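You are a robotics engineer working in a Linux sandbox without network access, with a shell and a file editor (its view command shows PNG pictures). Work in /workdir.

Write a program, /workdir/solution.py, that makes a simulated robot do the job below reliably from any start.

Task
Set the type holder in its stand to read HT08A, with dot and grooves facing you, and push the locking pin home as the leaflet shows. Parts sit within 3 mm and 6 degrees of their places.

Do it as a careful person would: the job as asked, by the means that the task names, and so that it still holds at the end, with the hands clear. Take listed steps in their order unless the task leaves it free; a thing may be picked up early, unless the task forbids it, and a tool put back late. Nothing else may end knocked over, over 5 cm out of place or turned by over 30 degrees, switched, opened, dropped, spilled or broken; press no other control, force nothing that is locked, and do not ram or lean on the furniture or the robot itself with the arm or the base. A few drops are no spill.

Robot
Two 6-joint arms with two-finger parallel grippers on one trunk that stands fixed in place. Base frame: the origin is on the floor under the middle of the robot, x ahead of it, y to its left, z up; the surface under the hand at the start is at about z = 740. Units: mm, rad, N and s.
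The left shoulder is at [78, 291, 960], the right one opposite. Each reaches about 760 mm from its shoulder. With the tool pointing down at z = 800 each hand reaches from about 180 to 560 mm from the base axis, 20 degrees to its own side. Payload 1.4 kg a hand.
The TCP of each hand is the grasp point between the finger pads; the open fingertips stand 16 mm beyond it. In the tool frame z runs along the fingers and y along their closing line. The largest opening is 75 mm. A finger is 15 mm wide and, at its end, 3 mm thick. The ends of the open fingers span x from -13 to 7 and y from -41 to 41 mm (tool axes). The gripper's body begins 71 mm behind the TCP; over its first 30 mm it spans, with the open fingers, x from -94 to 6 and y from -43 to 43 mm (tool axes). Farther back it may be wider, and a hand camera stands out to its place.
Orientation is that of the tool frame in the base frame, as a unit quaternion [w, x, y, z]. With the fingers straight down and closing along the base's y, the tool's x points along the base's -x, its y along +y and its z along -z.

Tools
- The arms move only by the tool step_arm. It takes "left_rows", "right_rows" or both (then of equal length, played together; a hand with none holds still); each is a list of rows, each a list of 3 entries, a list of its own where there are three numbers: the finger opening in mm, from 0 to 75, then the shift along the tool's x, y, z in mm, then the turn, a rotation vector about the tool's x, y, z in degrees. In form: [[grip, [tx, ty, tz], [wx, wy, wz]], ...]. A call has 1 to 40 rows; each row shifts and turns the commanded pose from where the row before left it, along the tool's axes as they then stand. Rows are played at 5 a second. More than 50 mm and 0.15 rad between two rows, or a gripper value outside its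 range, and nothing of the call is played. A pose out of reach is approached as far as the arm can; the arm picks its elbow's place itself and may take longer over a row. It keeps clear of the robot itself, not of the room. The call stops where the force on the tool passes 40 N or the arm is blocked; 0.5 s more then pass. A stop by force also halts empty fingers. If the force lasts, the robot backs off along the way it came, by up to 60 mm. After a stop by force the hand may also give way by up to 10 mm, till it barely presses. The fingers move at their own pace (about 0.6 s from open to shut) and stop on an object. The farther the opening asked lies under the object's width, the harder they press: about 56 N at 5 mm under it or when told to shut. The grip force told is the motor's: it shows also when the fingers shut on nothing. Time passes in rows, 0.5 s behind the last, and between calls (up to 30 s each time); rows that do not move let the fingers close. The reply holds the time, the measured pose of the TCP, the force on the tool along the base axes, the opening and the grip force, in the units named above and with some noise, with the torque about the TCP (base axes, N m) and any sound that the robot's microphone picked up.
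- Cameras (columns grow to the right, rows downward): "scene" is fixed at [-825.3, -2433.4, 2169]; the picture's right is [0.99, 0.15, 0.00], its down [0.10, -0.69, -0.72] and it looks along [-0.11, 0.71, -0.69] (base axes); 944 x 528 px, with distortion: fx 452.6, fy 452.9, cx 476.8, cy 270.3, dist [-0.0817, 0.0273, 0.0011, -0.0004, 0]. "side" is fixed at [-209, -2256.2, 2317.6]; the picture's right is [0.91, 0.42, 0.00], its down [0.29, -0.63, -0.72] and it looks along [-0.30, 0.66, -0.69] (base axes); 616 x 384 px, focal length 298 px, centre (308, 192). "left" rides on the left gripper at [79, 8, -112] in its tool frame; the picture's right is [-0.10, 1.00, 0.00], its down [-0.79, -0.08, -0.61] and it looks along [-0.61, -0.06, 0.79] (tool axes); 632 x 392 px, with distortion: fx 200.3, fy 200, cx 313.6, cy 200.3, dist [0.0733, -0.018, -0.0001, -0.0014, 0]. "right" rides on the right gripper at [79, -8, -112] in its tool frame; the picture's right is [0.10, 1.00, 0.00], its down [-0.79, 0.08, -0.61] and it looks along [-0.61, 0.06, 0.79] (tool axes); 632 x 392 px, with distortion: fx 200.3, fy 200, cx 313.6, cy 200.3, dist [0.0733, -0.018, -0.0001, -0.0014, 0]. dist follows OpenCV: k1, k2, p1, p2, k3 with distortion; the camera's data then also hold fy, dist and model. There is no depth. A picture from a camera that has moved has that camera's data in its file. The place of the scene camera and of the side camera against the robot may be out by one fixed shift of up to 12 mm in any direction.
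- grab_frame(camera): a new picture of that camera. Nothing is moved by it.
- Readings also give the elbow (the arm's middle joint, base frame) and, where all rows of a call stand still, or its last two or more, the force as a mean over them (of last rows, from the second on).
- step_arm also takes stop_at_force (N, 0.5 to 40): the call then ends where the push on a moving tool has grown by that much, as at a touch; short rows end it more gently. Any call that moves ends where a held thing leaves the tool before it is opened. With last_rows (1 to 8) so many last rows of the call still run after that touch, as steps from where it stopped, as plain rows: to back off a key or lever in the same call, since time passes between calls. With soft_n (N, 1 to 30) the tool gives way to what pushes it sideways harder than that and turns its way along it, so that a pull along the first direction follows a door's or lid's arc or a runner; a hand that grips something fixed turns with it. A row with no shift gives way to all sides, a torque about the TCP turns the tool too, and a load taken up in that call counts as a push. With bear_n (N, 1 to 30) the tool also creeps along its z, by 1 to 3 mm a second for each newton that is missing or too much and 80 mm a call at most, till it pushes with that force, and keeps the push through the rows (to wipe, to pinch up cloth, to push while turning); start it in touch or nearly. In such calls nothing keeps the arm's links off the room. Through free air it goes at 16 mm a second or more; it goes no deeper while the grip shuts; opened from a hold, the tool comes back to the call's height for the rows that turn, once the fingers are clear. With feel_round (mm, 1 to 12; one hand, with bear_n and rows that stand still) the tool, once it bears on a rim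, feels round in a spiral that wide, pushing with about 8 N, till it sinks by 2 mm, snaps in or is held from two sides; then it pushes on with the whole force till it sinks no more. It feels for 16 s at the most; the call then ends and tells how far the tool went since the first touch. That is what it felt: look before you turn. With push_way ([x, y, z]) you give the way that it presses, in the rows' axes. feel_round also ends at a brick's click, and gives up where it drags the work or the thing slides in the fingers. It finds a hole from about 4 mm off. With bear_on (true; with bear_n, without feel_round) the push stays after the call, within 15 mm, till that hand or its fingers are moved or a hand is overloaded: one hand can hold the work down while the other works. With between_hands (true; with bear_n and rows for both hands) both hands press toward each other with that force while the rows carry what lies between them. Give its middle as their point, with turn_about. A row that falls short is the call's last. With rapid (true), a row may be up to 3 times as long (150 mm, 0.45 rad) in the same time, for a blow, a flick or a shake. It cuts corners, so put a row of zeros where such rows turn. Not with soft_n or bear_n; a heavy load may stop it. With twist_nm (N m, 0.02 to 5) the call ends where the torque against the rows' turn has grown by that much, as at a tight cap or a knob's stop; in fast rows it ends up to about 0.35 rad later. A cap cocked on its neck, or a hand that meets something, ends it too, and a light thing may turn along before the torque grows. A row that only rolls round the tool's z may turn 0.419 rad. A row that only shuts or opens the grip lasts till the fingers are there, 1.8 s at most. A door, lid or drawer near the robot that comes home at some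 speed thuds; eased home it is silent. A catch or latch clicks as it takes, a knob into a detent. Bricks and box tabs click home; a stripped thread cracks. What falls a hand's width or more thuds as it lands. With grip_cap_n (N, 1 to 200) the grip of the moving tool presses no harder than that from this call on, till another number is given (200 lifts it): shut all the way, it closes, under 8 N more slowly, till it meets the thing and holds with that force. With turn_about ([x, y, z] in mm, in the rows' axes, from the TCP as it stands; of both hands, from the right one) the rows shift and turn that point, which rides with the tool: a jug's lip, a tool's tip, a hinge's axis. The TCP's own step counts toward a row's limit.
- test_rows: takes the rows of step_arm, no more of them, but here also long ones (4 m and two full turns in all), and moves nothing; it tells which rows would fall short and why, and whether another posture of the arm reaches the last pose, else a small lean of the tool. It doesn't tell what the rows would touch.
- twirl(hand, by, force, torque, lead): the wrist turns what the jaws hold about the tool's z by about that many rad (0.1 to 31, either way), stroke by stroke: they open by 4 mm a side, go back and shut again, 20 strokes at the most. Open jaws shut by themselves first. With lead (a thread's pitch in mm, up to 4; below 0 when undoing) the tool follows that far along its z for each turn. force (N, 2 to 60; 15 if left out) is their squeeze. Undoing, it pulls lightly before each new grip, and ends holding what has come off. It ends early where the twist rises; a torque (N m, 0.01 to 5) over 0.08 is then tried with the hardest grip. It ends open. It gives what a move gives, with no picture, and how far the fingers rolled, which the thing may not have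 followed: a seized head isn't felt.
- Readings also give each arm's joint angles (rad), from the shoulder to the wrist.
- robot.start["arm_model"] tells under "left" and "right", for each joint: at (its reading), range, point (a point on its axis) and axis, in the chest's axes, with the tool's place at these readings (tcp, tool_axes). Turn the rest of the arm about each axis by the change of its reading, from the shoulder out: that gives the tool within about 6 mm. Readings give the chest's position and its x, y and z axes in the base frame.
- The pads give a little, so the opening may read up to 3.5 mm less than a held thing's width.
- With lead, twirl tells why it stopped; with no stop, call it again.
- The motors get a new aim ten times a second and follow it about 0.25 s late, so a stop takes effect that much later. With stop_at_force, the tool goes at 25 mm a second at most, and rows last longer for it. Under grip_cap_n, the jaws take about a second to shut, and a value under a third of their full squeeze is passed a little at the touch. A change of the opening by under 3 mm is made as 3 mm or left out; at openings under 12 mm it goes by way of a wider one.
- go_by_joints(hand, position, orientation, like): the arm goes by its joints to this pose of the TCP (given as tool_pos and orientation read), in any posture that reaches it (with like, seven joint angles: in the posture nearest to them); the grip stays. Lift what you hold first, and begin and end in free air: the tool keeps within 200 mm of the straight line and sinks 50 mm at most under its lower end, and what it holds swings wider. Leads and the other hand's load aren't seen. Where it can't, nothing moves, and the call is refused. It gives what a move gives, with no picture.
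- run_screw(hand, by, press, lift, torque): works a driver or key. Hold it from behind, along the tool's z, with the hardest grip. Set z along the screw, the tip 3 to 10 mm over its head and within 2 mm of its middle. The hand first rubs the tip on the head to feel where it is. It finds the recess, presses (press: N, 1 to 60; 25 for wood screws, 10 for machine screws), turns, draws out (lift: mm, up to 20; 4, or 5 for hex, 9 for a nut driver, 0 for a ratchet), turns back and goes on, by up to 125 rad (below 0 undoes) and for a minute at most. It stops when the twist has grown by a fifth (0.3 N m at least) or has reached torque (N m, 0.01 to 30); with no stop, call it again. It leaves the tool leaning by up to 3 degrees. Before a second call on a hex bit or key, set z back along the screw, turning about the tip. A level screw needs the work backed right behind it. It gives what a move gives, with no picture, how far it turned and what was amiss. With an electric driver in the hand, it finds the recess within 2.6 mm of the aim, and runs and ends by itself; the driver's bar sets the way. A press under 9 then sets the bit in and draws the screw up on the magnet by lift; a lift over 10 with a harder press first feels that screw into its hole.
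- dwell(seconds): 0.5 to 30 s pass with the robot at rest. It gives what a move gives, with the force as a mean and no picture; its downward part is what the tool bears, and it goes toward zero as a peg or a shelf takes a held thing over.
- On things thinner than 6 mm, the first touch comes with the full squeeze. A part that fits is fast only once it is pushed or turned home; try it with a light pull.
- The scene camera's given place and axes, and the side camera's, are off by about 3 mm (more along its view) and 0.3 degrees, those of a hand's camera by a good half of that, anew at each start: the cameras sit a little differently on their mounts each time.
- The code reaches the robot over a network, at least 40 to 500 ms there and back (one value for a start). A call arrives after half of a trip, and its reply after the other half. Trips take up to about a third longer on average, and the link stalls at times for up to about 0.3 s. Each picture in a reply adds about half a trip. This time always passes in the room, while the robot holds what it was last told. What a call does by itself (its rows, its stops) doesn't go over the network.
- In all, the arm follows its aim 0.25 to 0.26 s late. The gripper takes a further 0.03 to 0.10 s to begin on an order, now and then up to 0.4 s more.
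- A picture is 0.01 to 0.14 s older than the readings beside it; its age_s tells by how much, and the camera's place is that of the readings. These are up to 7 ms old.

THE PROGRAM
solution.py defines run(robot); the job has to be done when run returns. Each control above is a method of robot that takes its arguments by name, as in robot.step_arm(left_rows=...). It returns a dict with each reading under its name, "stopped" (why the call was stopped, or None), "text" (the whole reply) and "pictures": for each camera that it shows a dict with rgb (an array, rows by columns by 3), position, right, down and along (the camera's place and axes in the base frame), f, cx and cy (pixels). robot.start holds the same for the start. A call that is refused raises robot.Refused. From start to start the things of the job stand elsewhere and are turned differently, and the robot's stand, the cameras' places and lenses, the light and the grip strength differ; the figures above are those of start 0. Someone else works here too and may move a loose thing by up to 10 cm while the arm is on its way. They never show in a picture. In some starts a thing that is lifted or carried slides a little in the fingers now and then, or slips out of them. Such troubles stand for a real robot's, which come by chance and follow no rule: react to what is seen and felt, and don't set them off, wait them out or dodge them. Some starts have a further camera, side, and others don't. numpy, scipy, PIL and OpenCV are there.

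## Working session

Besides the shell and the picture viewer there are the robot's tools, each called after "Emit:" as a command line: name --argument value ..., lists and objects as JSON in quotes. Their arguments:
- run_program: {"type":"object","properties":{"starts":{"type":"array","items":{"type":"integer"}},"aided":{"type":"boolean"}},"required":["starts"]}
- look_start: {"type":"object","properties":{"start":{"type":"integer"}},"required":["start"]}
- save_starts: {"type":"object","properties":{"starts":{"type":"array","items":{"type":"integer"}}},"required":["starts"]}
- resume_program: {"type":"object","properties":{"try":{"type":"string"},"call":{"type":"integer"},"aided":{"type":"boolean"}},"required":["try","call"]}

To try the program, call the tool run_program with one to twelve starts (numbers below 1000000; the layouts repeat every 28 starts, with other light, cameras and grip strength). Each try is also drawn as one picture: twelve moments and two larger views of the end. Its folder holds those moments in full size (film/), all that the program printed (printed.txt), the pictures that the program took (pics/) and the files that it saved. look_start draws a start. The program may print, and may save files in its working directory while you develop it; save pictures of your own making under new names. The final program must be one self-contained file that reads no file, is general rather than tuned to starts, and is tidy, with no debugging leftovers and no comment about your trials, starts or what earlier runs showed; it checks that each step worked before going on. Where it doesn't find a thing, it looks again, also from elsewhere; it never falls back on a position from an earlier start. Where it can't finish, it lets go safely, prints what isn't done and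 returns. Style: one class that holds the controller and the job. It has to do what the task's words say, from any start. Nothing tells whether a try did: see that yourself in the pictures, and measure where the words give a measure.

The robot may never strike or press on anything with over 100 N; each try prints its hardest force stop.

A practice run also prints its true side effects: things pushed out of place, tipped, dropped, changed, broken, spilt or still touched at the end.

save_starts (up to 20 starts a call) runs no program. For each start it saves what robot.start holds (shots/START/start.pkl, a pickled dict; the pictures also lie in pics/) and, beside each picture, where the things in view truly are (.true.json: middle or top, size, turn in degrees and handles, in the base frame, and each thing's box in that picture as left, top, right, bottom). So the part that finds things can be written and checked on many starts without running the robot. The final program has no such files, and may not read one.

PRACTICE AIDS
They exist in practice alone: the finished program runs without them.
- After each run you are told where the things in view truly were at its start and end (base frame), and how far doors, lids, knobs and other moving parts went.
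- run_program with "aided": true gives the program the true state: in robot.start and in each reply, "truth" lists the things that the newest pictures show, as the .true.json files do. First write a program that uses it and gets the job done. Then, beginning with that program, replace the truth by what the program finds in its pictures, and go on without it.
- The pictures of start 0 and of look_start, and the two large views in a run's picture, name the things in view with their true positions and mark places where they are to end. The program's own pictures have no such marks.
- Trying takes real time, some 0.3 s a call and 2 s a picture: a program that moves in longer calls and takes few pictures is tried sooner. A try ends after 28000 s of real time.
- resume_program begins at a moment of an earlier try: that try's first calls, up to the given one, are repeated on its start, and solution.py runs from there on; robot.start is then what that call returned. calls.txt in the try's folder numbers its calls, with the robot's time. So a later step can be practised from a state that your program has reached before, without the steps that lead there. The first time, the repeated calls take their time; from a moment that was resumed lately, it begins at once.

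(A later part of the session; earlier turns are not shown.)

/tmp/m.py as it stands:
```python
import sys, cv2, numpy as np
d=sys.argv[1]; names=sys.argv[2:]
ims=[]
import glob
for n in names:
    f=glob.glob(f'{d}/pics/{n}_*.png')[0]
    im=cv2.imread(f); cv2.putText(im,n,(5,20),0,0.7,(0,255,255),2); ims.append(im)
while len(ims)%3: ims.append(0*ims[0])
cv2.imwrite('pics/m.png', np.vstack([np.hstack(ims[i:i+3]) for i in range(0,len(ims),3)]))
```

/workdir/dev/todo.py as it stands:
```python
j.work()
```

```bash
cd /workdir && grep -n "def " src/q_job.py src/p_plan.py && sed -n '/def take(/,/def check_hold/p' src/q_job.py | head -90
```

```text
src/q_job.py:4:    def check_place(self, hand, thing, reach):
src/q_job.py:17:    def grasp(self, thing, step):
src/q_job.py:40:    def check_hold(self, hand):
src/q_job.py:47:    def lose(self, thing):
src/q_job.py:52:    def side_view(self, hand, points, way):
src/q_job.py:54:        def liking(sights):
src/q_job.py:63:    def two_views(self, hand, points, axis, anchored):
src/q_job.py:80:    def measure_grip(self, hand, points, axis, anchored, again=False):
src/q_job.py:88:        def fitted(pose, move, turn, *rounds):
src/q_job.py:112:    def let_go(self, hand):
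src/q_job.py:120:    def set_down(self, hand, thing, rest):
src/q_job.py:134:    def lay_down(self, hand):
src/q_job.py:152:    def lead_in(self, hand, thing, seat, grip):
src/q_job.py:156:        def tool(height, aside=0.0, lean=0.0):
src/q_job.py:159:        def lead(*stops):
src/q_job.py:186:    def find_bore(self, hand, seat, grip):
src/q_job.py:199:    def drive(self, hand, seat, grip):
src/q_job.py:201:        def tip():
src/q_job.py:204:        def push(depths, force, swings=np.eye(4)):
src/q_job.py:224:    def insert(self, hand, thing, seat):
src/q_job.py:227:        def tool(height, aside=0.0, lean=seat.lean):
src/q_job.py:254:    def finish(self, hand, thing, seat, grip):
src/q_job.py:266:    def check_seat(self, thing, seat, views):
src/q_job.py:297:    def seats(self, name):
src/q_job.py:306:    def best_plan(self, thing, seats, only):
src/q_job.py:314:    def carry(self, thing, seats, only=None):
src/q_job.py:324:    def perform(self, thing, step, entered):
src/q_job.py:343:    def risking(self, hand, tool):
src/q_job.py:349:    def put_aside(self, thing):
src/q_job.py:352:    def make_room(self, part, boxes, pose, gap):
src/q_job.py:363:    def done(self, name):
src/q_job.py:366:    def unread(self):
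src/q_job.py:370:    def find(self, name):
src/q_job.py:396:    def advance(self, name):
src/q_job.py:417:    def recover(self):
src/q_job.py:434:    def attempt(self, action, *arguments):
src/q_job.py:443:    def work(self):
src/q_job.py:460:def run(robot):
src/p_plan.py:4:    def effort(self, hand, tools, lift=35, held=False):
src/p_plan.py:20:    def access(self, hand, thing, pose, grasps, skews=np.zeros(3), held=False, barred=np.inf):
src/p_plan.py:41:    def skewed_access(self, hand, thing, rounds):
src/p_plan.py:58:    def seating(self, hand, thing, seat, grasps, held=False):
src/p_plan.py:73:    def table_room(self, P, thing):
src/p_plan.py:77:    def open_places(self, thing):
src/p_plan.py:89:    def resting_places(self, thing):
src/p_plan.py:100:    def plan(self, thing, seats, only, rounds):
src/p_plan.py:117:        def carry(costs, **goal):
```

```bash
cd /workdir && python3 /tmp/m.py runs/139_start158 156 159 220 223 225 237 255 257 273; sed -n 1,52p src/q_job.py; sed -n 297,416p src/q_job.py
```

```text
    # ------------------------------------------------------------ handling

    def check_place(self, hand, thing, reach):
        """Makes sure that a part still lies about where it was; gives its pose by the arm's reckoning."""
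        view, before = self.look(hand), thing.pose
        refit(thing, [view], spread((2, 2, 0.4), (0.4, 0.4, 3)), across_view(view, before[:3, 3], reach) * [1, 1, 0],
              self.others(thing), reaches=(3, 2, 1.5, 1.5), wobble=0.2)
        if thing.samples < 25:
            thing.pose = before
        elif thing.agreement < 0.33 or norm(thing.pose[:3, 3] - before[:3, 3]) > reach + 2:
            thing.pose = before
            self.lose(thing)
            raise Trouble(f"the {title(thing.name)} is not where it was")
        return view.reckoned @ inv(view.pose) @ thing.pose

    def grasp(self, thing, step):
        hand, arm = step.hand, self.arms[step.hand]
        tool = askew(thing.pose @ step.grasp, step.skew)
        way = way_up(tool)
        self.move(hand, self.raised(hand, tool, way), [tool])
        tool = askew(self.check_place(hand, thing, 9) @ step.grasp, step.skew)
        arm.grip = step.opening
        self.straight(hand, moved(tool, 28 * way), 14)
        tool = askew(self.check_place(hand, thing, 4) @ step.grasp, step.skew)
        self.straight(hand, moved(tool, 3 * way), 6)
        self.settle(hand, moved(tool, 3 * way))
        landed = self.touch_down(hand, tool, way, spaced(0, thing.shape.sink, 1.8)[1:], 1.6)
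        if landed and thing.shape is PIN:  # a leaning hand lands on one fingertip, and gets lower when nearly shut
            self.relax(hand)
            self.set_grip(hand, span(PIN, step.grasp) + 7)
            landed = self.touch_down(hand, tool, way, [PIN.sink], 1.6)
        if landed:
            self.relax(hand)
        self.set_grip(hand, 0)
        self.taken.append((thing.name, step.grasp))
        arm.held, arm.stops, thing.grip, thing.lifted = thing, 0, inv(step.grasp), True
        self.check_hold(hand)

    def check_hold(self, hand):
        thing = self.arms[hand].held
        if not -3.5 < self.opening(hand) - span(thing.shape, inv(thing.grip)) < 1.5:
            self.arms[hand].held = None
            self.lose(thing)
            raise Trouble(f"the {title(thing.name)} is not in the grip")

    def lose(self, thing):
        if self.parts.get(thing.name) is thing or thing.lifted:
            self.last_seen[thing.name if thing.sure else None] = thing.pose[:3, 3]
        self.forget(thing)

    def side_view(self, hand, points, way):
    def seats(self, name):
        seats = holder_seats(self.stand.pose)
        if name != "holder":
            holder = self.parts["holder"].pose if self.done("holder") else seat_pose(seats[0], -seats[0].depth)
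            seats = pin_seats(holder) if name == "pin" else type_seats(holder, WORD.index(name))
        for index, seat in enumerate(seats):
            seat.index, seat.cost = index, seat.cost + self.misses.count((name, index))
        return seats

    def best_plan(self, thing, seats, only):
        """The plan for a part; one with a skew grip if there is none, or if grips have failed here."""
        step, bearer = self.plan(thing, seats, only, 0), self.holding(thing)
        failures = sum(norm(tool[:3, 3] - thing.pose[:3, 3]) < thing.shape.reach + 15 for _, tool in self.failures)
        if bearer or only == "seat" or step and failures < 2:
            return step
        return self.plan(thing, seats, only, 12)

    def carry(self, thing, seats, only=None):
        """One carry of a part: to its seat or to an open place, as the plan has it. Gives whether there was a way."""
        step = self.best_plan(thing, seats, only)
        if step is None and (self.holding(thing) or only != "seat" and self.shifted.count(thing.name) < 4):
            self.shifted.append(thing.name)
            step = self.best_plan(thing, (), "rest")
        if step:
            self.perform(thing, step, only == "seat")
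        return bool(step)

    def perform(self, thing, step, entered):
        if not self.holding(thing):
            with self.risking(step.hand, askew(thing.pose @ step.grasp, step.skew)):
                self.grasp(thing, step)
                if entered:
                    return self.finish(step.hand, thing, step.seat, thing.grip)
                self.draw_in(step.hand)
                self.rise(step.hand)
                self.check_hold(step.hand)
        if step.seat:
            with self.risking(step.hand, seat_pose(step.seat, -step.seat.least) @ step.grasp):
                self.insert(step.hand, thing, step.seat)
        elif step.rest is None:
            self.lay_down(step.hand)
        else:
            with self.risking(step.hand, step.rest @ step.grasp):
                self.set_down(step.hand, thing, step.rest)

    @contextmanager
    def risking(self, hand, tool):
        """If a step fails, later plans shun its tool pose."""
        self.failures.append((hand, tool))
        yield
        self.failures.pop()

    def put_aside(self, thing):
        return self.carry(thing, self.seats(thing.name) if thing.sure and thing.name in ORDER else (), "rest")

    def make_room(self, part, boxes, pose, gap):
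        """Puts aside the nearest other loose part within a gap of some boxes; gives whether there was one."""
        things = [thing for thing in self.others(part, *self.fixed) if thing.name in ORDER]
        gaps = [box_distance(apply(inv(pose) @ thing.pose, thing.shape.skin), boxes).min() for thing in things]
        for i in np.argsort(gaps):
            if gaps[i] < gap and self.shifted.count(things[i].name) < 4:
                self.shifted.append(things[i].name)
                if self.put_aside(things[i]):
                    return True
        return False

    def done(self, name):
        return self.parts.get(name) in self.fixed

    def unread(self):
        known = [part for part in self.parts.values() if part.sure]
        return [thing for thing in self.others(*known) if thing.shape is TYPE]

    def find(self, name):
        """One more effort to find a part: where it was last seen, among unread types, or all over the table."""
        shape = {"holder": HOLDER, "pin": PIN}.get(name, TYPE)
        unread = self.unread() if shape is TYPE else []
        fresh = [thing for thing in unread if not thing.inspected]
        spares_known = set(LETTERS) - set(WORD) <= {part.name for part in self.parts.values() if part.sure}
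        loose = [thing for thing in unread if spares_known or thing.pose[2, 3] < TABLE + 19]
        if name in self.last_seen or None in self.last_seen:
            point = self.last_seen.pop(name if name in self.last_seen else None)
            self.search(shape, self.look_round(point), self.area & (norm(COLUMNS - point[:2]) < 190))
        elif fresh:
            self.inspect(max(fresh, key=lambda thing: (thing.name in WORD, merit(thing))))
        elif loose:
            thing = max(loose, key=merit)
            thing.inspected = False
            self.carry(thing, self.seats(name), "rest")
        else:
            self.surveys.append(name)
            count = self.surveys.count(name)
            self.search(shape, self.survey((10 + 8 * count) * (-1) ** count), dilate(self.area, 8 * count - 7) > 0)
            if name not in self.parts and count % 2:
                self.search(shape, self.look_round(self.stand.pose[:3, 3]), self.area)
            for thing in self.others(*self.fixed) if name not in self.parts and count == 2 else ():
                if thing.shape is shape is TYPE and thing.name in WORD:  # it may have been misread
                    thing.sure, thing.inspected, thing.tally = False, False, 0

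    def advance(self, name):
        """The next thing to be done for a part."""
        thing, seats = self.parts.get(name), self.seats(name)
        for arm in self.arms.values():
            if arm.held:
                return self.carry(thing, seats) if arm.held is thing else self.put_aside(arm.held)
        if thing is None:
            return self.find(name)
        if not thing.sure and not self.inspect(thing):
            if self.parts.get(name) is not thing:
                return None
            only = "rest"
        else:
            boxes, gap = (HOLDER.hiding, 38) if name == "holder" else (thing.shape.boxes, 8)
            if self.make_room(thing, boxes, seat_pose(seats[0], -seats[0].depth), gap):
                return None
            only = "seat" if name == "pin" and in_bore(inv(seats[0].hole) @ thing.pose @ seats[0].foot, 0, 10) else None
        if not self.carry(thing, seats, only) and not self.make_room(thing, thing.shape.boxes, thing.pose, 90):
            self.lose(thing)
            raise Trouble(f"no way to grip the {title(name)}")
```

View /workdir/pics/m.png

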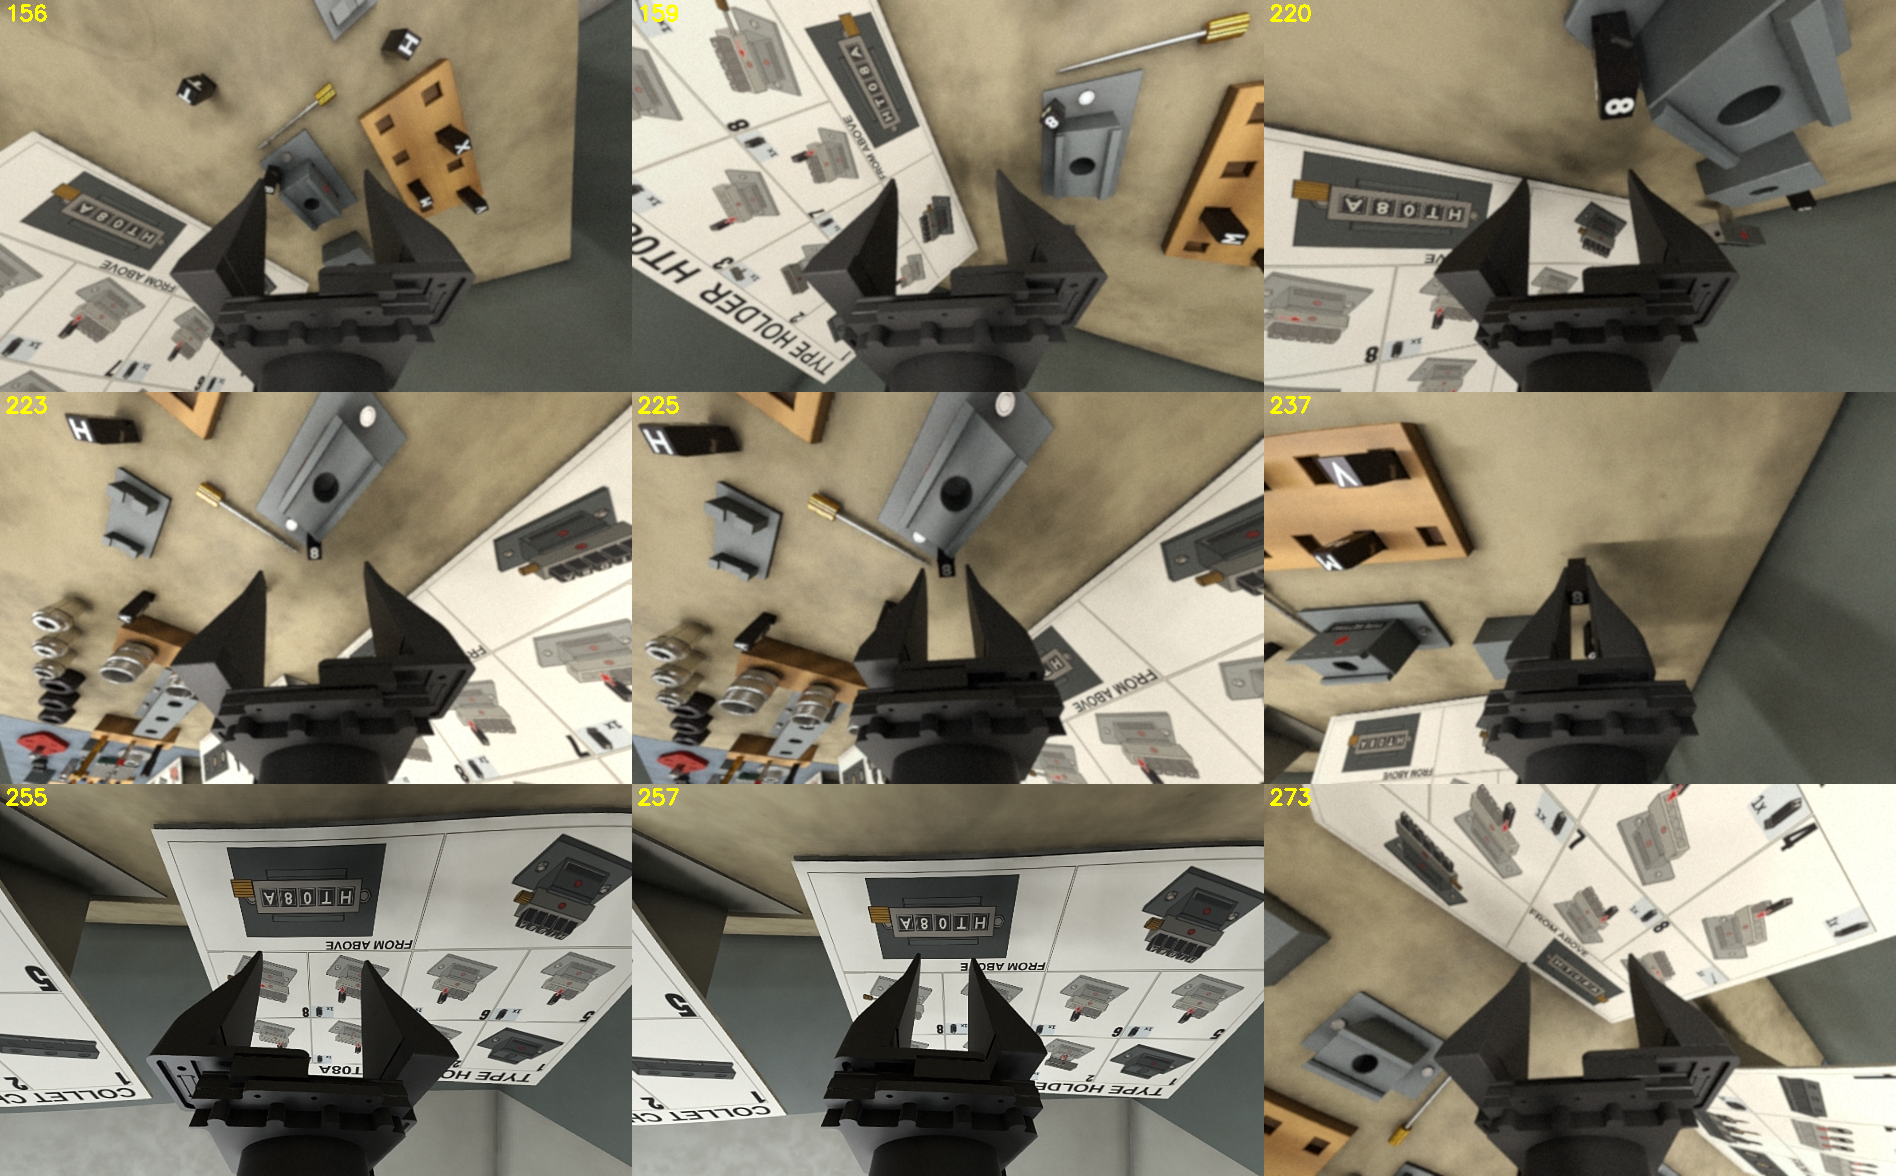

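```bash
cd /workdir && cat src/n_find.py | sed -n 1,260p
```

```text
    # ------------------------------------------------------------ looking

    def look_at(self, hand, points, liking, reach=(175, 215, 270, 330, 400)):
        """A picture of the points from the free place whose line of sight is liked best, or None."""
        arm, points, here = self.arms[hand], np.array(points), self.tool(hand)
        targets = apply(arm.mount, (np.array(reach)[:, None, None] * SIGHTS).reshape(-1, 3))
        poses = (shift(*points.mean(axis=0)) @ OUTLOOKS[:, None] @ shift(*-targets.T)).reshape(-1, 4, 4)
        poses = np.concatenate([[here], poses[solve_joints(arm, poses)[1] > 0.12]])
        sights = (poses @ arm.mount)[:, :3, 3] - points.mean(axis=0)
        merits = (liking(unit(sights)) - np.maximum(norm(sights), reach[0]) / 700 - angle_between(poses, here) / 1500
                  - norm(poses[:, :3, 3] - here[:3, 3]) / 4000 + 0.1 * (np.arange(len(poses)) == 0))
        order, tried = np.argsort(-merits), 0
        things = [thing for thing in self.others()
                  if box_distance(apply(inv(thing.pose), points), thing.shape.boxes).min() > 0]
        for some in np.array_split(order, len(order) // 60 + 1):
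            for i in some[(self.clearance(hand, poses[some]) > 18) & (self.arm_gap(hand, poses[some]) > 33)]:
                view = Record(lens=arm.lens, pose=poses[i] @ true_mount(arm))
                view.clear = erode(self.clear_pixels(hand, view), 9)
                ray = points.mean(axis=0) + np.outer(np.arange(25, 150, 5), unit(sights[i]))
                barred = self.room and room_distance(self.room, ray).min() <= 0
                if in_sight(view, points, things).all() and not barred:
                    if i == 0 or self.travel(hand, poses[i]):
                        return self.look(hand)
                    tried += 1
                    if tried > 3:
                        return None
        return None

    def look_from(self, points, direction, reach=(175, 215, 270)):
        """A picture of the points from about this direction, by the free hand that is better placed."""
        middle, free = np.mean(points, axis=0), [hand for hand in HANDS if not self.arms[hand].held]

        def nearest_sight(hand):
            arm = self.arms[hand]
            poses = shift(*middle) @ OUTLOOKS @ shift(*-apply(arm.mount, reach[0] * EZ))
            sights = unit((poses @ arm.mount)[:, :3, 3] - middle) @ direction
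            return np.max(sights * (solve_joints(arm, poses)[1] > 0.12)) - norm(self.tool(hand)[:3, 3] - middle) / 4000

        for hand in sorted(free, key=nearest_sight, reverse=True):
            other = other_hand(hand)
            if other in free and norm(self.tool(other)[:2, 3] - middle[:2]) < 250:
                self.travel(other, PARKED[other][0])
            view = self.look_at(hand, points, lambda sights: 2 * sights @ direction, reach)
            if view:
                return view
        return None

    def look_round(self, point, count=6):
        """Pictures of a place and its surroundings from all sides."""
        point = np.r_[point[:2], TABLE + 45]
        views = [self.look_from([point], unit([np.cos(angle), np.sin(angle), 1.1 + 0.7 * (k % 2)]), (230, 270))
                 for k, angle in enumerate(np.linspace(0, 2 * np.pi, count, endpoint=False))]
        return [view for view in views if view]

    def survey(self, turn=0):
        """Pictures of the whole table from both hands."""
        views = []
        for hand in HANDS[::-1]:
            self.park(other_hand(hand))
            for k, place in enumerate(SURVEY[hand]):
                poses = shift(y=(0, -25, -50)) @ leaning(*place) @ rz(turn)  # farther and farther from the wall
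                q, margins = solve_joints(self.arms[hand], poses)
                free = (margins > 0.03) & (self.clearance(hand, poses) > 5)
                if free.any() and self.travel(hand, poses[free.argmax()]):
                    self.follow(hand, [tool_pose(self.arms[hand], q[free.argmax()] + NUDGES[k % 8])], hold=1)
                    views.append(self.look(hand))
        return views

    def calibrate(self, views):
        for hand, arm in self.arms.items():
            own = [view for view in views if view.hand == hand]
            arm.hue = table_hue(own)
            for view in own:
                mark_table(view, arm.hue)
        for reach, cell, sigma, step in ((16, 3, 5, 16), (8, 1.5, 1.5, 28), (4, 1.2, 0.7, 24)):
            adjust_errors(self.arms, views, match_table(views, reach, cell, step), sigma)
        for arm in self.arms.values():
            arm.masks, arm.limits = {}, arm.limits + arm.errors[:6, None]
        self.table = table_map(views)

    # ------------------------------------------------------------ finding things

    def take_stock(self):
        """Calibrates the arms, finds the stand and the parts, and maps what else is on the table."""
        views = self.survey()
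        self.calibrate(views)
        for turn in (20, -20, None):
            solid, extent = hull(vote(views))
            self.stand = find_fixture(STAND, views, solid, extent, 25)
            if self.stand and self.stand.agreement > 0.4:
                break
            if turn is None:
                raise Trouble("the stand isn't found")
            views = views[::2] + self.survey(turn)
        self.things, self.fixed = [self.stand], [self.stand]
        self.area = extent & (COLUMNS[..., 1] > self.stand.pose[1, 3] - 330)
        for shape, name in ((TYPE_BLOCK, None), (HOLDER, "holder"), (HOLDER_BLOCK, None), (PIN, "pin"), (TYPE, "type")):
            if name:
                self.search(shape, views, self.area)
            else:
                block = find_fixture(shape, views, solid, self.area, 45, self.things)
                self.things += [block] if block and block.agreement > 0.4 else []
        self.room = map_room(views, self.things, self.stand)

    def search(self, shape, views, area):
        """Looks in pictures for parts of a shape and takes note of those that show well."""
        known = self.others()
        votes = vote(views, [thing for thing in known if thing.shape is TYPE], known if shape is TYPE else ())
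        if shape is TYPE:
            found, least = find_types(views, votes, area[..., None], known), 0.6
        elif shape is HOLDER:
            found, least = find_holder(views, hull(votes)[0], area, known), 0.44
        else:
            found, least = find_pin(views, votes, area, known), 0.36
        for thing in found:
            resting = shape is not PIN and come_to_rest(thing, views, known)
            likely = thing.agreement > (0.47 if resting and shape is TYPE and thing.pose[2, 3] < TABLE + 65 else least)
            if thing.evidence > READABLE or likely and (shape is not TYPE or abs(sunk(thing, known)) < 4):
                self.things.append(thing)
                self.enrol(thing)
        if self.room:
            clear_room(self.room, [thing for thing in found if thing in self.things and thing.sure])

    def enrol(self, thing):
        """Files a part under its name. An earlier sighting is dropped unless they may be two different types."""
        self.parts = {name: part for name, part in self.parts.items() if part is not thing}
        earlier = self.parts.get(thing.name)
        if earlier in self.fixed or thing.shape is TYPE and thing.evidence <= READABLE:
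            return
        if earlier and (thing.shape is not TYPE or thing.sure and earlier.sure):
            self.forget(earlier)
        if thing.sure or thing.name not in self.parts:
            self.parts[thing.name] = thing

    def forget(self, thing):
        self.things = [other for other in self.things if other is not thing]
        self.parts = {name: part for name, part in self.parts.items() if part is not thing}

    def inspect(self, thing):
        """Looks at a part from more sides until it is sure what it is and which way it faces."""
        def sides():
            faces = [EZ, -EZ, -EY, EY, EX, -EX] if thing.shape is TYPE else [-EY, EY]
            for normal in np.array(faces) @ thing.pose[:3, :3].T:
                yield normal, 0
            for swing in (-25, 25) if thing.evidence > 5 else ():
                for normal in np.array([EZ, -EY]) @ thing.pose[:3, :3].T:
                    yield normal, swing

        views, agreements, others, thing.inspected = [], [], self.others(thing), True
        for normal, swing in sides():
            if thing.sure or normal[2] < -0.6:
                continue
            rim = np.max(thing.shape.boxes[0] @ thing.pose[:3, :3].T @ normal)
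            view = self.look_from([thing.pose[:3, 3] + (rim + 1) * normal], apply(rz(swing), unit(normal + 0.6 * EZ)),
                                  (150, 180, 220))
            if view is None:
                continue
            shown = as_shown(thing, view, others)
            views, agreements = views + [view], agreements + [shown.agreement] * int(shown.samples > 35)
            if len(agreements) > 2 and np.mean(sorted(agreements)[-2:]) < 0.42:
                self.lose(thing)
                return False
            if thing.shape is TYPE:
                read_type(thing, read_view(view, shown.pose, others), others)
                self.enrol(thing)
            else:
                turn_to_dot(thing, views, others)
        return thing.sure
```

```bash
cd /workdir && grep -n "^def \|^[A-Z_]* =" src/e_room.py && sed -n '/^def room_distance/,/^def /p' src/e_room.py && sed -n '/^def find_room/,/^def /p' src/e_room.py; sed -n '/^def merit/,/^def /p' src/*.py; sed -n '/^def credible/,/^def /p' src/*.py
```

```text
5:TALLEST = 835.0
6:LEAFLET_SLOPE = 1.8
7:CELL = 4.0
8:CORNER = np.array([140.0, -360.0, TABLE + 2])
9:GRID = (145, 215, 21)
10:VOXELS = (CORNER + CELL * lattice(*map(np.arange, GRID))).astype(np.float32)
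11:COLUMNS = VOXELS.reshape(GRID + (3,))[:, :, 0, :2]
14:def voxel_pixels(view):
27:def vote(views, known=(), screens=()):
39:def at_voxels(volume, P, order=0):
44:def hull(votes):
58:def inside_things(things, margin):
66:def map_room(views, things, stand):
84:def clear_room(room, things):
92:def room_distance(room, P):
99:def edge_score(edges, poses, views, level, others=()):
118:def distinct(poses, scores, count, reach, gap):
129:def climb(edges, poses, views, rounds, turning=(1, 1, 1), tries=40, others=()):
144:def pointing(step, lowest=0, highest=90):
150:def views_of(views, point, reach=450):
155:def sunk(thing, others):
161:def come_to_rest(thing, views, others):
180:def best_fit(shape, poses, views, prior=LOOSE, others=()):
188:def find_fixture(shape, views, solid, extent, turn, others=()):
202:def line_field(views, where):
217:def voxel_steps(P):
221:def red_dot(pose, views, others):
232:def turn_to_dot(holder, views, others):
239:def find_holder(views, solid, extent, others):
276:def find_pin(views, votes, extent, others):
def room_distance(room, P):
    """The table, being flat and at a known height, counts as 3 mm lower."""
    return np.minimum(at_voxels(room.distance, P, 1), np.minimum(P[..., 2] - TABLE + 3, room.wall - P[..., 1]))


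# ---------------------------------------------------------------- searching for the parts

def edge_score(edges, poses, views, level, others=()):
def merit(thing):
    return thing.evidence + 100 * thing.agreement


def overlap(thing, other):
```

```bash
cd /workdir && sed -n 44,96p src/e_room.py && sed -n 150,186p src/e_room.py && sed -n 221,275p src/e_room.py; sed -n 1,57p src/p_plan.py
```

```text
def hull(votes):
    """The share of the views that don't see through each voxel, and the table's extent."""
    seen = votes.sum(axis=0)
    through = votes[BARE] + votes[WOOD] * (VOXELS[:, 2].reshape(GRID) > TABLE + 18) + 0.3 * votes[KNOWN]
    solid = 1 - through / (seen - 0.7 * votes[KNOWN] + 1e-3)
    bare = erode((votes[BARE][..., 0] > 0.5 * seen[..., 0]) | (votes[WOOD][..., 4] > 0.5 * seen[..., 4]), 3)
    labels = ndimage.label(bare)[0]
    bare = np.pad(labels == np.bincount(labels[labels > 0], minlength=2).argmax(), 20)
    closed = ndimage.distance_transform_edt(ndimage.distance_transform_edt(~bare) < 14) > 12
    extent = ndimage.binary_fill_holes(closed)[20:-20, 20:-20]
    count = np.cumsum(extent, axis=1)
    return solid, extent | (count > 0) & (count < count[:, -1:]) & (COLUMNS[..., 0] < 400)  # the front rim is straight


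def inside_things(things, margin):
    inside = np.zeros(len(VOXELS), bool)
    for thing in things:
        near = np.flatnonzero(norm(VOXELS - thing.pose[:3, 3].astype(np.float32)) < thing.shape.radius + margin)
        inside[near] |= box_distance(apply(inv(thing.pose), VOXELS[near]), thing.shape.boxes) < margin
    return inside.reshape(GRID)


def map_room(views, things, stand):
    """What is in the way besides the known things: low clutter, the leaflets and the wall."""
    solid, extent = hull(vote(views, things))
    filled = (solid > 0.83) | inside_things(things, 0)
    layers = np.argmax(np.pad(np.cumsum(np.where(filled, 1, -1.5), axis=2), ((0, 0), (0, 0), (1, 0))), axis=2)
    x, y = COLUMNS[..., 0], COLUMNS[..., 1]
    free = extent & (layers < 3)
    wall = np.median(np.max(y * free, axis=1)[free.any(axis=1)])
    front = np.median(x[free.argmax(axis=0), 0][free.any(axis=0)])
    before_table = (np.cumsum(free, axis=0) == 0) & (x < front + 25)
    layers[before_table | (y > wall - 12) | inside_things(things, 6).any(axis=2)] = 0
    unseen_top, behind_stand = layers == GRID[2], x > stand.pose[0, 3] + 90
    leaflets = 3 + LEAFLET_SLOPE * np.cumsum(unseen_top & behind_stand, axis=0)
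    least = np.where(behind_stand & (y > stand.pose[1, 3] - 240), 0, GRID[2] + 3)
    layers = np.where(unseen_top, np.maximum(leaflets, least), layers)
    return clear_room(Record(layers=layers, wall=wall, front=front, table=erode(extent & ~before_table, 3) > 0), ())


def clear_room(room, things):
    """Takes out of the map what has turned out to be these things."""
    room.layers = ndimage.grey_opening(room.layers * ~inside_things(things, 8).any(axis=2), 2)
    distance = CELL * (ndimage.distance_transform_edt(np.arange(52) >= room.layers[..., None]) - 0.5)
    room.distance = distance.astype(np.float32)
    return room


def room_distance(room, P):
    """The table, being flat and at a known height, counts as 3 mm lower."""
    return np.minimum(at_voxels(room.distance, P, 1), np.minimum(P[..., 2] - TABLE + 3, room.wall - P[..., 1]))


def views_of(views, point, reach=450):
    return [view for view in views
            if norm(view.pose[:3, 3] - point) < reach and lookup(view.clear, project(view, point[None]))[0]]


def sunk(thing, others):
    """How deep a thing's pose puts it into the table or into other things."""
    P = apply(thing.pose, thing.shape.skin)
    return max([TABLE - P[:, 2].min()] + [-box_distance(apply(inv(o.pose), P), o.shape.boxes).min() for o in others])


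def come_to_rest(thing, views, others):
    """Lays a part that is nearly flat on the table or on another thing exactly there; gives whether it is."""
    up = max(np.vstack([thing.pose[:3, :3].T, -thing.pose[:3, :3].T]), key=lambda axis: axis[2])
    pose = twisted(thing.pose, np.r_[0, 0, 0, np.cross(up, EZ)])
    lowest, steps = apply(pose, thing.shape.skin)[:, 2].min(), np.arange(7, -7, -0.25)
    plumb = np.r_[apply(pose, thing.shape.centre)[:2], lowest] + np.outer(steps, EZ)
    solid = plumb[:, 2] < TABLE
    for other in others:
        solid |= box_distance(apply(inv(other.pose), plumb), other.shape.boxes) < 0
    if up[2] < 0.96 or solid.argmax() == 0:
        return False
    flat = sighting(detailed(thing), shift(z=steps[solid.argmax()]) @ pose)
    refit(flat, views_of(views, pose[:3, 3]), RESTING, others=others, reaches=(3, 2, 1.5, 1.5))
    if flat.agreement < thing.agreement - 0.1:
        return False
    thing.pose = flat.pose
    return True


def best_fit(shape, poses, views, prior=LOOSE, others=()):
    fits = [refit(sighting(shape, pose), views_of(views, pose[:3, 3]), prior, others=others,
                  reaches=(3, 2, 2, 1.5, 1.5)) for pose in poses]
    for thing in fits:
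        thing.agreement -= 0.04 * max(sunk(thing, others) - 3.5, 0)
    return max(fits, key=lambda thing: (thing.agreement - 0.33) * np.sqrt(thing.samples), default=None)

def red_dot(pose, views, others):
    """Evidence that the holder's dot is where this pose has it; below 0 if it is seen not to be."""
    dot, evidence = apply(pose, lattice((-2, 2), [-13.5], (-13, -9))), 0.0
    for view in views:
        toward = view.pose[:3, 3] - dot[0]
        weight = np.clip(-2 * unit(toward) @ pose[:3, 1] - 0.3, 0, 1) * in_sight(view, dot, others).all()
        warm = sample(view.hue[..., 0], project(view, np.vstack([dot, dot + 14 * pose[:3, 0], dot - 14 * pose[:3, 0]])))
        evidence += weight * (norm(toward) < 450) * np.clip(4 * (warm[:4].mean() - np.median(warm[4:])) - 0.8, -0.5, 1)
    return evidence


def turn_to_dot(holder, views, others):
    poses = [holder.pose, holder.pose @ rz(180)]
    evidence = [red_dot(pose, views, others) for pose in poses]
    holder.pose, holder.sure = poses[np.argmax(evidence)], abs(evidence[0] - evidence[1]) > 0.45
    return holder


def find_holder(views, solid, extent, others):
    solid = np.clip((solid - 0.5) / 0.3, 0, 1) * ~inside_things(others, 1) * extent[..., None]
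    core = ndimage.uniform_filter(solid, 5)
    field = line_field(views, ndimage.maximum_filter(core, 9) > 0.5)
    core = core.ravel()
    centres = np.flatnonzero((core > 0.55) & (VOXELS[:, 2] > TABLE + 11) & (VOXELS[:, 2] < TABLE + 68))
    rolls, rails = rx(np.arange(0, 90, 15)), lattice(np.linspace(-40, 40, 7), (-13.5, 13.5), (-13.5, 13.5))
    poses, merits = [np.zeros((0, 4, 4))], []
    for axis in pointing(7):
        d = axis[:3, 0]
        full = centres[(np.abs(VOXELS[centres, 2] - TABLE - 45) < 41 - 40 * d[2]) | (d[2] > 0.9)]
        along = voxel_steps(np.outer((-34, -17, 17, 34), d))
        full = full[core.take(full[:, None] + along, mode="clip").min(axis=1) > 0.5]
        lines = field @ np.outer(d, d).ravel().astype(np.float32)
        merit = lines.take(full[:, None, None] + voxel_steps(apply(axis @ rolls, rails)), mode="clip").mean(axis=2)
        order = np.argsort(-merit.max(axis=1))
        best = order[np.unique(np.round(VOXELS[full[order], :2] / 24) @ [100, 1], return_index=True)[1]]
        poses.append(shift(*VOXELS[full[best]].T) @ axis @ rolls[merit[best].argmax(axis=1)])
        merits += list(merit[best].max(axis=1))
    if not merits:
        return []
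    poses, merits = np.concatenate(poses), np.array(merits)
    cells = np.round(poses[:, :2, 3] / 60) @ [100, 1]
    poses = np.concatenate([distinct(poses[cells == cell], merits[cells == cell], 4, np.outer((-40, 40), EX), 16)
                            for cell in np.unique(cells) if merits[cells == cell].max() > 0.45 * merits.max()])
    prism = box_edges(-HEAD_HALF, HEAD_HALF, gap=13)
    poses, scores = climb(prism, poses, views, [(2, 4, 1), (1.5, 3, 1), (1, 2, 1), (1, 2, 0), (0.6, 1, 0)])
    poses = distinct(poses, scores, 20, np.outer((-40, 40), EX), 6)
    poses = (poses[:, None] @ rx(np.arange(0, 360, 90)) @ shift(z=13.5)).reshape(-1, 4, 4)
    poses = poses[apply(poses, HOLDER.skin)[..., 2].min(axis=1) > TABLE - 9]
    poses = poses[np.argsort(-edge_score(HOLDER.edges, poses, views, 0))[:8]]
    poses, scores = climb(HOLDER.edges[::2], poses, views, [(1.5, 1.5, 0), (0.7, 0.7, 0)])
    holder = best_fit(HOLDER, poses[np.argsort(-scores)[:5]], views, others=others)
    holder.name = "holder"
    return [turn_to_dot(holder, views, others)]



    # ------------------------------------------------------------ planning

    def effort(self, hand, tools, lift=35, held=False):
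        """A quick guess of how awkward it is to come down to each tool pose; inf where it can't be done.

        Here and below, a grip that is held and measured needs less to spare than one that is only planned."""
        tilt, held = np.degrees(np.arccos(np.clip(-tools[:, 2, 2], -1, 1))), np.broadcast_to(held, len(tools))
        costs, some = np.full(len(tools), np.inf), np.flatnonzero(tilt < 62 + 6 * held)
        corners = apply(shift(z=2 * held[some]) @ tools[some], HAND_CORNERS)
        inside = (corners[..., 2] - CORNER_ROOM > TABLE - 1) & (corners[..., 1] < self.room.wall - 12)
        some = some[inside.all(axis=1)]
        margin = solve_joints(self.arms[hand], np.array([tools[some], shift(z=lift) @ tools[some]]))[1].min(axis=0)
        margin = np.maximum(margin + 0.05 * held[some], 0.08)
        costs[some] = np.where(margin > 0.08, (tilt[some] / 35) ** 2 + (0.2 / margin) ** 2, np.inf)
        failures = sum(alike(tools, failed) for side, failed in self.failures if side == hand)
        across = np.maximum(tools[:, 1, 3] * (1 if hand == "right" else -1) - 150, 0) / 40
        return costs + across + 2.0 * failures ** 2

    def access(self, hand, thing, pose, grasps, skews=np.zeros(3), held=False, barred=np.inf):
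        """The cost of each grasp of a thing at a pose, and the opening to come with."""
        tools, widths, held = askew(pose @ grasps, skews), span(thing.shape, grasps), np.broadcast_to(held, len(grasps))
        yaw, lean, _ = np.abs(skews).T
        efforts = self.effort(hand, tools, held=held) + 0.125 * yaw + 0.2 * lean
        efforts[(yaw + lean > 0) & (widths > ENDWISE)] = np.inf
        widths = widths + 3 * np.round((yaw * (0.26 + 0.02 * widths) + 0.15 * lean) / 3)
        costs, openings = np.full(len(grasps), np.inf), np.zeros(len(grasps))
        for width, (play, price) in product(np.unique(widths[np.isfinite(efforts)]), ((16, 0), (8, 1.5))):
            opening = round(min(width + play, 75))
            some = np.flatnonzero((widths == width) & (costs > efforts + price + 1))
            way = moved(tools[some], np.array([0, 12, 30])[:, None, None] * way_up(tools[some])).reshape(-1, 4, 4)
            room = self.clearance(hand, way, opening, apart=[thing])
            if thing.shape is HOLDER:
                P = apply(inv(pose) @ way, hand_points(opening)[0][::3])
                room[box_distance(P, HOLDER.boxes).min(axis=1) < 3] = -9
            cost = efforts[some] + price + crowding(room.reshape(3, -1).min(axis=0) + 2 * held[some], barred)
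            openings[some[cost < costs[some]]] = opening
            costs[some] = np.minimum(costs[some], cost)
        return costs, openings

    def skewed_access(self, hand, thing, rounds):
        """As access, with the best skew for each grasp that so many rounds of a random search find."""
        grasps, random = thing.shape.grasps, np.random.default_rng(len(self.failures))
        stubby = thing.shape is PIN or thing.shape is TYPE and abs(thing.pose[2, 2]) > 0.7
        widths = span(thing.shape, grasps)[:, None]
        limits = np.minimum(SKEW, np.select([widths == CORNERWISE, stubby & (widths > 5)], [5, JAMMING], 90))
        costs, openings, skews = np.full(len(grasps), np.inf), np.zeros(len(grasps)), np.zeros((len(grasps), 3))
        for k in range(rounds + 1):
            some = np.arange(len(grasps)) if k < 5 else np.argsort(costs + thing.shape.costs)[:20].repeat(8)
            tries = limits[some] * random.uniform(-1, 1, (len(some), 3)) * (k > 0)
            tries = tries if k < 5 else np.clip(skews[some] + 0.75 ** (k - 2) * tries, -limits[some], limits[some])
            found = self.access(hand, thing, thing.pose, grasps[some], tries, barred=99)
            for i, angles, cost, opening in zip(some, tries, *found):
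                if cost < costs[i]:
                    costs[i], openings[i], skews[i] = cost, opening, angles
        return np.where(costs < 99, costs, np.inf), openings, skews
```

```bash
cd /workdir && cat dev/tmp1.py | head -40; sed -n 1,200p dev/exp.py | cut -c1-170
```

```text
from dbg import *
import exp
from exp import X
j=undump('dev/ck/run/72_110.8.pkl'); j.taken=[]
print('wall',j.room.wall,'front',j.room.front,ps(j.stand.pose))
T=j.parts['holder']; print(ps(T.pose))
off=T.pose[:3,3]-[584,310,807]; print(off)
R=rz(-57-90+180)@rz(90)@rx(-90)
for yaw in (-57,123):
    M=rz(yaw)@rx(-90); c=apply(M,[0,0,-33.5]); M=shift(*(np.array([613,346,753.5])+off*[1,1,0]-c))@M
    if M[0,2]>0: break
print(ps(M),M[:3,2]); T.pose=M
t0=time.time()
for rounds in (0,12):
  for h in HANDS:
    c,o,s=j.skewed_access(h,T,rounds); k=np.argmin(c+T.shape.costs); print(rounds,h,c[k],T.shape.costs[k],o[k],s[k],exp.gdesc(T.shape.grasps[k]),np.isfinite(c).sum())
p=TypeSetter.best_plan(j,T,j.seats('holder'),None); print(p and (p.hand,p.cost,exp.gdesc(p.grasp),p.skew,p.seat is None and ps(p.rest)),time.time()-t0)
from dbg import *
import traceback,warnings; warnings.filterwarnings("ignore","Gimbal")
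class Counted:
    def __init__(s,r,n=0): s.r=r; s.start=r.start; s.n=n; s.Refused=r.Refused; s.T={}
    def __getattr__(s,n):
        def f(**kw):
            s.n+=1; o=getattr(s.r,n)(**kw); s.last=o
            if n=='grab_frame' and o.get('truth'): s.T={NAMES.get(t['name'],t['name']):t for t in o['truth']}
            if n=='test_rows' and ('short' in o['text'] and 'no row' not in o['text'].lower()): print('   test_rows',o['text'][:200].replace(chr(10),' | '))
            for l in o.get('text','').split(chr(10)):
                if 'leant' in l or 'touch' in l or 'bump' in l or 'struck' in l: print('   LEAN',s.n,l[:150]); print('   LEAN',s.n,l[:150],file=LOG,flush=True)
            if o.get('stopped'): print('   !! stopped',o['stopped'],'call',s.n)
            return o
        return f
def f1(v): return '['+' '.join(f'{x:.1f}' for x in v)+']'
KEEP=False
class X(TypeSetter):
    before=None
    def say(s,*a): print(f'[{s.robot.n} t{s.reply["clock"]:.0f}]',*a,file=LOG,flush=True)
    def advance(s,name):
        s.ck(name); return super().advance(name)
    def ck(s,name):
        r=s.robot; s.robot=None; s.n0=r.n; rep=s.reply; s.reply={k:v for k,v in rep.items() if k not in('pictures','truth')}
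        dump(s,f'/workdir/dev/ck/run/{os.getcwd().split("start")[-1]}_{rep["clock"]:.1f}.pkl'); s.robot=r
        s.say('== CK',name)
    def take_stock(s):
        if s.room: return
        super().take_stock(); s.say('stock',' '.join(f'{n}:{t.agreement:.2f}'+('' if t.sure else '?') for n,t in s.parts.items()),'unread',len(s.unread()),'stand',ps(s.st
    def lay_down(s,h): s.say('!! lay_down'); super().lay_down(h)
    def best_plan(s,T,seats,only=None):
        p=super().best_plan(T,seats,only)
        if p: s.say('plan',T.name,p.hand,f'c{p.cost:.1f} o{p.opening:.0f}'+(f' SKEW{p.skew.round()}' if np.isfinite(p.opening) and np.any(p.skew) else ''),gdesc(p.grasp),
        else: s.say('plan NONE',T.name,ps(T.pose))
        return p
    def shot(s,tag,views,things,centre=None,keep=False):
        if KEEP or keep: dump(Record(views=[Record(**{k:x for k,x in v.__dict__.items() if k in('pose','lens','rgb','clear','hand')}) for v in views],things=things,others
        grid([draw(v,things,size=400,centre=centre or things[0],pad=22,others=s.others(*things),dots=tag!='insp',gain=1.6 if tag=='insp' else 1) for v in views],3,f'{s.ro
    def check_place(s,hand,T,reach):
        X.before=b=T.pose
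        try: return super().check_place(hand,T,reach)
        finally: s.shot('place',[X.seen],[T]); s.say('  place',f1(twist_between(X.seen.reckoned@inv(s.arms[hand].mount),X.seen.pose@inv(s.arms[hand].mount))*[1,1,1,57,57,
    all=[]; log=None
    def look(s,hand): s.__class__.seen=super().look(hand); X.all=X.all[-3:]+[s.seen]; X.log is not None and X.log.append(s.seen); return s.seen
    def two_views(s,*a):
        V=super().two_views(*a); X.V=V
        if len(V)<2: s.say('  ONE VIEW'); s.keep('oneview',a)
        return V
    def keep(s,tag,extra=None):
        r=s.robot; s.robot=None; s.reply={k:v for k,v in s.reply.items() if k not in('pictures','truth')}
        dump((s,extra),f'{r.n:03d}_{tag}.pkl'); s.robot=r
    def measure_grip(s,hand,points,axis,anchored,*a):
        T=s.arms[hand].held; b=T.grip; X.before=T.pose; g=super().measure_grip(hand,points,axis,anchored,*a)
        s.say('  grip',f'w{s.opening(hand)} a{T.agreement:.2f}','anch',*[f'{getattr(v,"agreement",0):.2f}' for v in X.V],'slip',f1(twist_between(b,T.grip)*[1,1,1,57,57,57
        T.pose=s.tool(hand)@g; s.shot('grip',X.V,[T]+(s.fixed if anchored else []))
        if T.shape is TYPE or T.agreement<0.42:
            dump(Record(views=[Record(**{k:x for k,x in v.__dict__.items() if k in('pose','lens','rgb','clear','hand','trusted')}) for v in X.V],thing=T,before=b,others=s
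        return g
    seat=None
    def play(s,hand,aims):
        try: super().play(hand,aims)
        except Trouble: s.say('PLAY',ps(aims[-1]),s.reply['stopped'],[l for l in s.reply['text'].split(chr(10)) if 'reach' in l],s.arm_gap(hand,[s.tool(hand)])); raise
    def renew_aim(s,hand):
        a=s.arms[hand]; was=a.astray; t=s.tool(hand); super().renew_aim(hand)
        if was: s.say('  !! renew',not a.astray,f1(twist_between(t,s.tool(hand))*[1,1,1,57,57,57]))
    def follow(s,hand,poses,force=np.zeros(3),*a,**k):
        super().follow(hand,poses,force,*a,**k); T=s.arms[hand].held
        if sys._getframe(1).f_code.co_name=='push': s.say('    push',len(poses),f1(force),f1(sys._getframe(2).f_locals['tip']()[:3,3]),s.reply[hand+'_ft_force'])
        f=sys._getframe(2)
        if f.f_code.co_name=='find_bore' and 'down' in f.f_locals: L=f.f_locals; s.say('    probe',L['down'],L['aside'],sys._getframe(1).f_code.co_name,f1((inv(L['seat'].
        if X.seat and T and np.any(force):
            g=sys._getframe(2).f_locals.get('grip',T.grip); P=inv(X.seat.hole)@s.tool(hand)@g@X.seat.foot
            X.stages.append(f1(apply(P,X.seat.low)-X.seat.low)+f'{np.array(s.reply[hand+"_ft_force"])@X.seat.hole[:3,2]:.0f}')
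    def lead_in(s,hand,T,seat,grip):
        X.stages=[]; X.seat=seat; ok=None
        try: ok=super().lead_in(hand,T,seat,grip); return ok
        finally: s.say('  lead',ok,' '.join(X.stages).replace('  ',' ').replace('[ ','[')); X.seat=None
    def draw_in(s,hand):
        t=s.tool(hand); n=s.robot.n; super().draw_in(hand)
        if s.robot.n>n or apply(t,s.load(hand))[:,0].min()<s.room.front+50: s.say('  DRAW',f1(t[:3,3]),f1(s.tool(hand)[:3,3]-t[:3,3]),f'front {s.room.front:.0f}',s.reply[
    def let_go(s,hand):
        T=s.arms[hand].held; f=sys._getframe(1)
        super().let_go(hand)
    def touch_down(s,hand,tool,way,depths,short):
        r=super().touch_down(hand,tool,way,depths,short); s.say('  down',r,f'{(s.tool(hand)[:3,3]-tool[:3,3])@way:.1f}',s.reply[hand+'_ft_force']); return r
    def find_bore(s,hand,seat,grip):
        n=s.robot.n; ok=super().find_bore(hand,seat,grip); s.say('  bore',ok is not None,'calls',s.robot.n-n,f1((inv(seat.hole)@s.tool(hand)@grip@seat.foot)[:3,3])); retu
    def drive(s,hand,seat,grip):
        n=s.robot.n; super().drive(hand,seat,grip); s.say('  drive calls',s.robot.n-n,f1((inv(seat.hole)@s.tool(hand)@grip@seat.foot)[:3,3]))
    def check_seat(s,T,seat,views):
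        X.all=list(views)
        try: super().check_seat(T,seat,views)
        finally:
            t=s.robot.T.get(T.name); s.say('  seat',f'a{T.agreement:.2f}',[round(float(v.agreement),2) for v in X.all],f1(twist_between(seat_pose(seat,-seat.depth),T.pose
            s.shot('seat',X.all,[T]+[o for o in s.fixed if o is not T])
    def find(s,name):
        super().find(name); s.say('  find',name,name in s.parts and ps(s.parts[name].pose),'unread',len(s.unread()))
    def inspect(s,T):
        X.log=[]; r=super().inspect(T); V=X.log; X.log=None
        if V:
            s.shot('insp',V,[T],keep=True); s.say('  elev',[int(np.degrees(np.arcsin(unit(v.pose[:3,3]-T.pose[:3,3])[2]))) for v in V],[int(norm(v.pose[:3,3]-T.pose[:3,3]
        s.say('  inspect',T.name,r,f'a{T.agreement:.2f} e{getattr(T,"evidence",0):.0f}',ps(T.pose)); return r
    def attempt(s,action,*a):
        def logged(*a):
            try: return action(*a)
            except Trouble as e: s.say('!!',e); raise
            except Exception: s.say('!!!! EXC'); traceback.print_exc(file=LOG); raise
        if action==s.recover:
            try: logged()
            except Exception: pass
        else: super().attempt(logged,*a)
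def run(robot):
    global T0,LOG; T0=time.time(); LOG=open('log.txt','w'); out=sys.stdout; sys.stdout=open('prints.txt','w') if 'work' in open('/workdir/dev/todo.py').read() else LOG
    if robot.start.get('clock',0)>0:
        F=glob.glob(f'/workdir/dev/ck/run/{os.getcwd().split("start")[-1]}_*.pkl'); c=robot.start['clock']; gap=lambda f:abs(float(f.split('_')[-1][:-4])-c)
        best=min(map(gap,F)); f=max([f for f in F if gap(f)<best+1.5],key=os.path.getmtime); print('resume',c,f)
        j=undump(f); j.room.__dict__.setdefault('front',j.stand.pose[0,3]-250); j.__dict__.setdefault('shifted',[]); j.__dict__.setdefault('taken',[]); j.__dict__.setdefa
    else: j=X(Counted(robot))
    try: exec(open('/workdir/dev/todo.py').read(),{**globals(),'j':j})
    except Exception: traceback.print_exc(file=LOG)
    j.say('end',round(time.time()-T0)); sys.stdout=out
```

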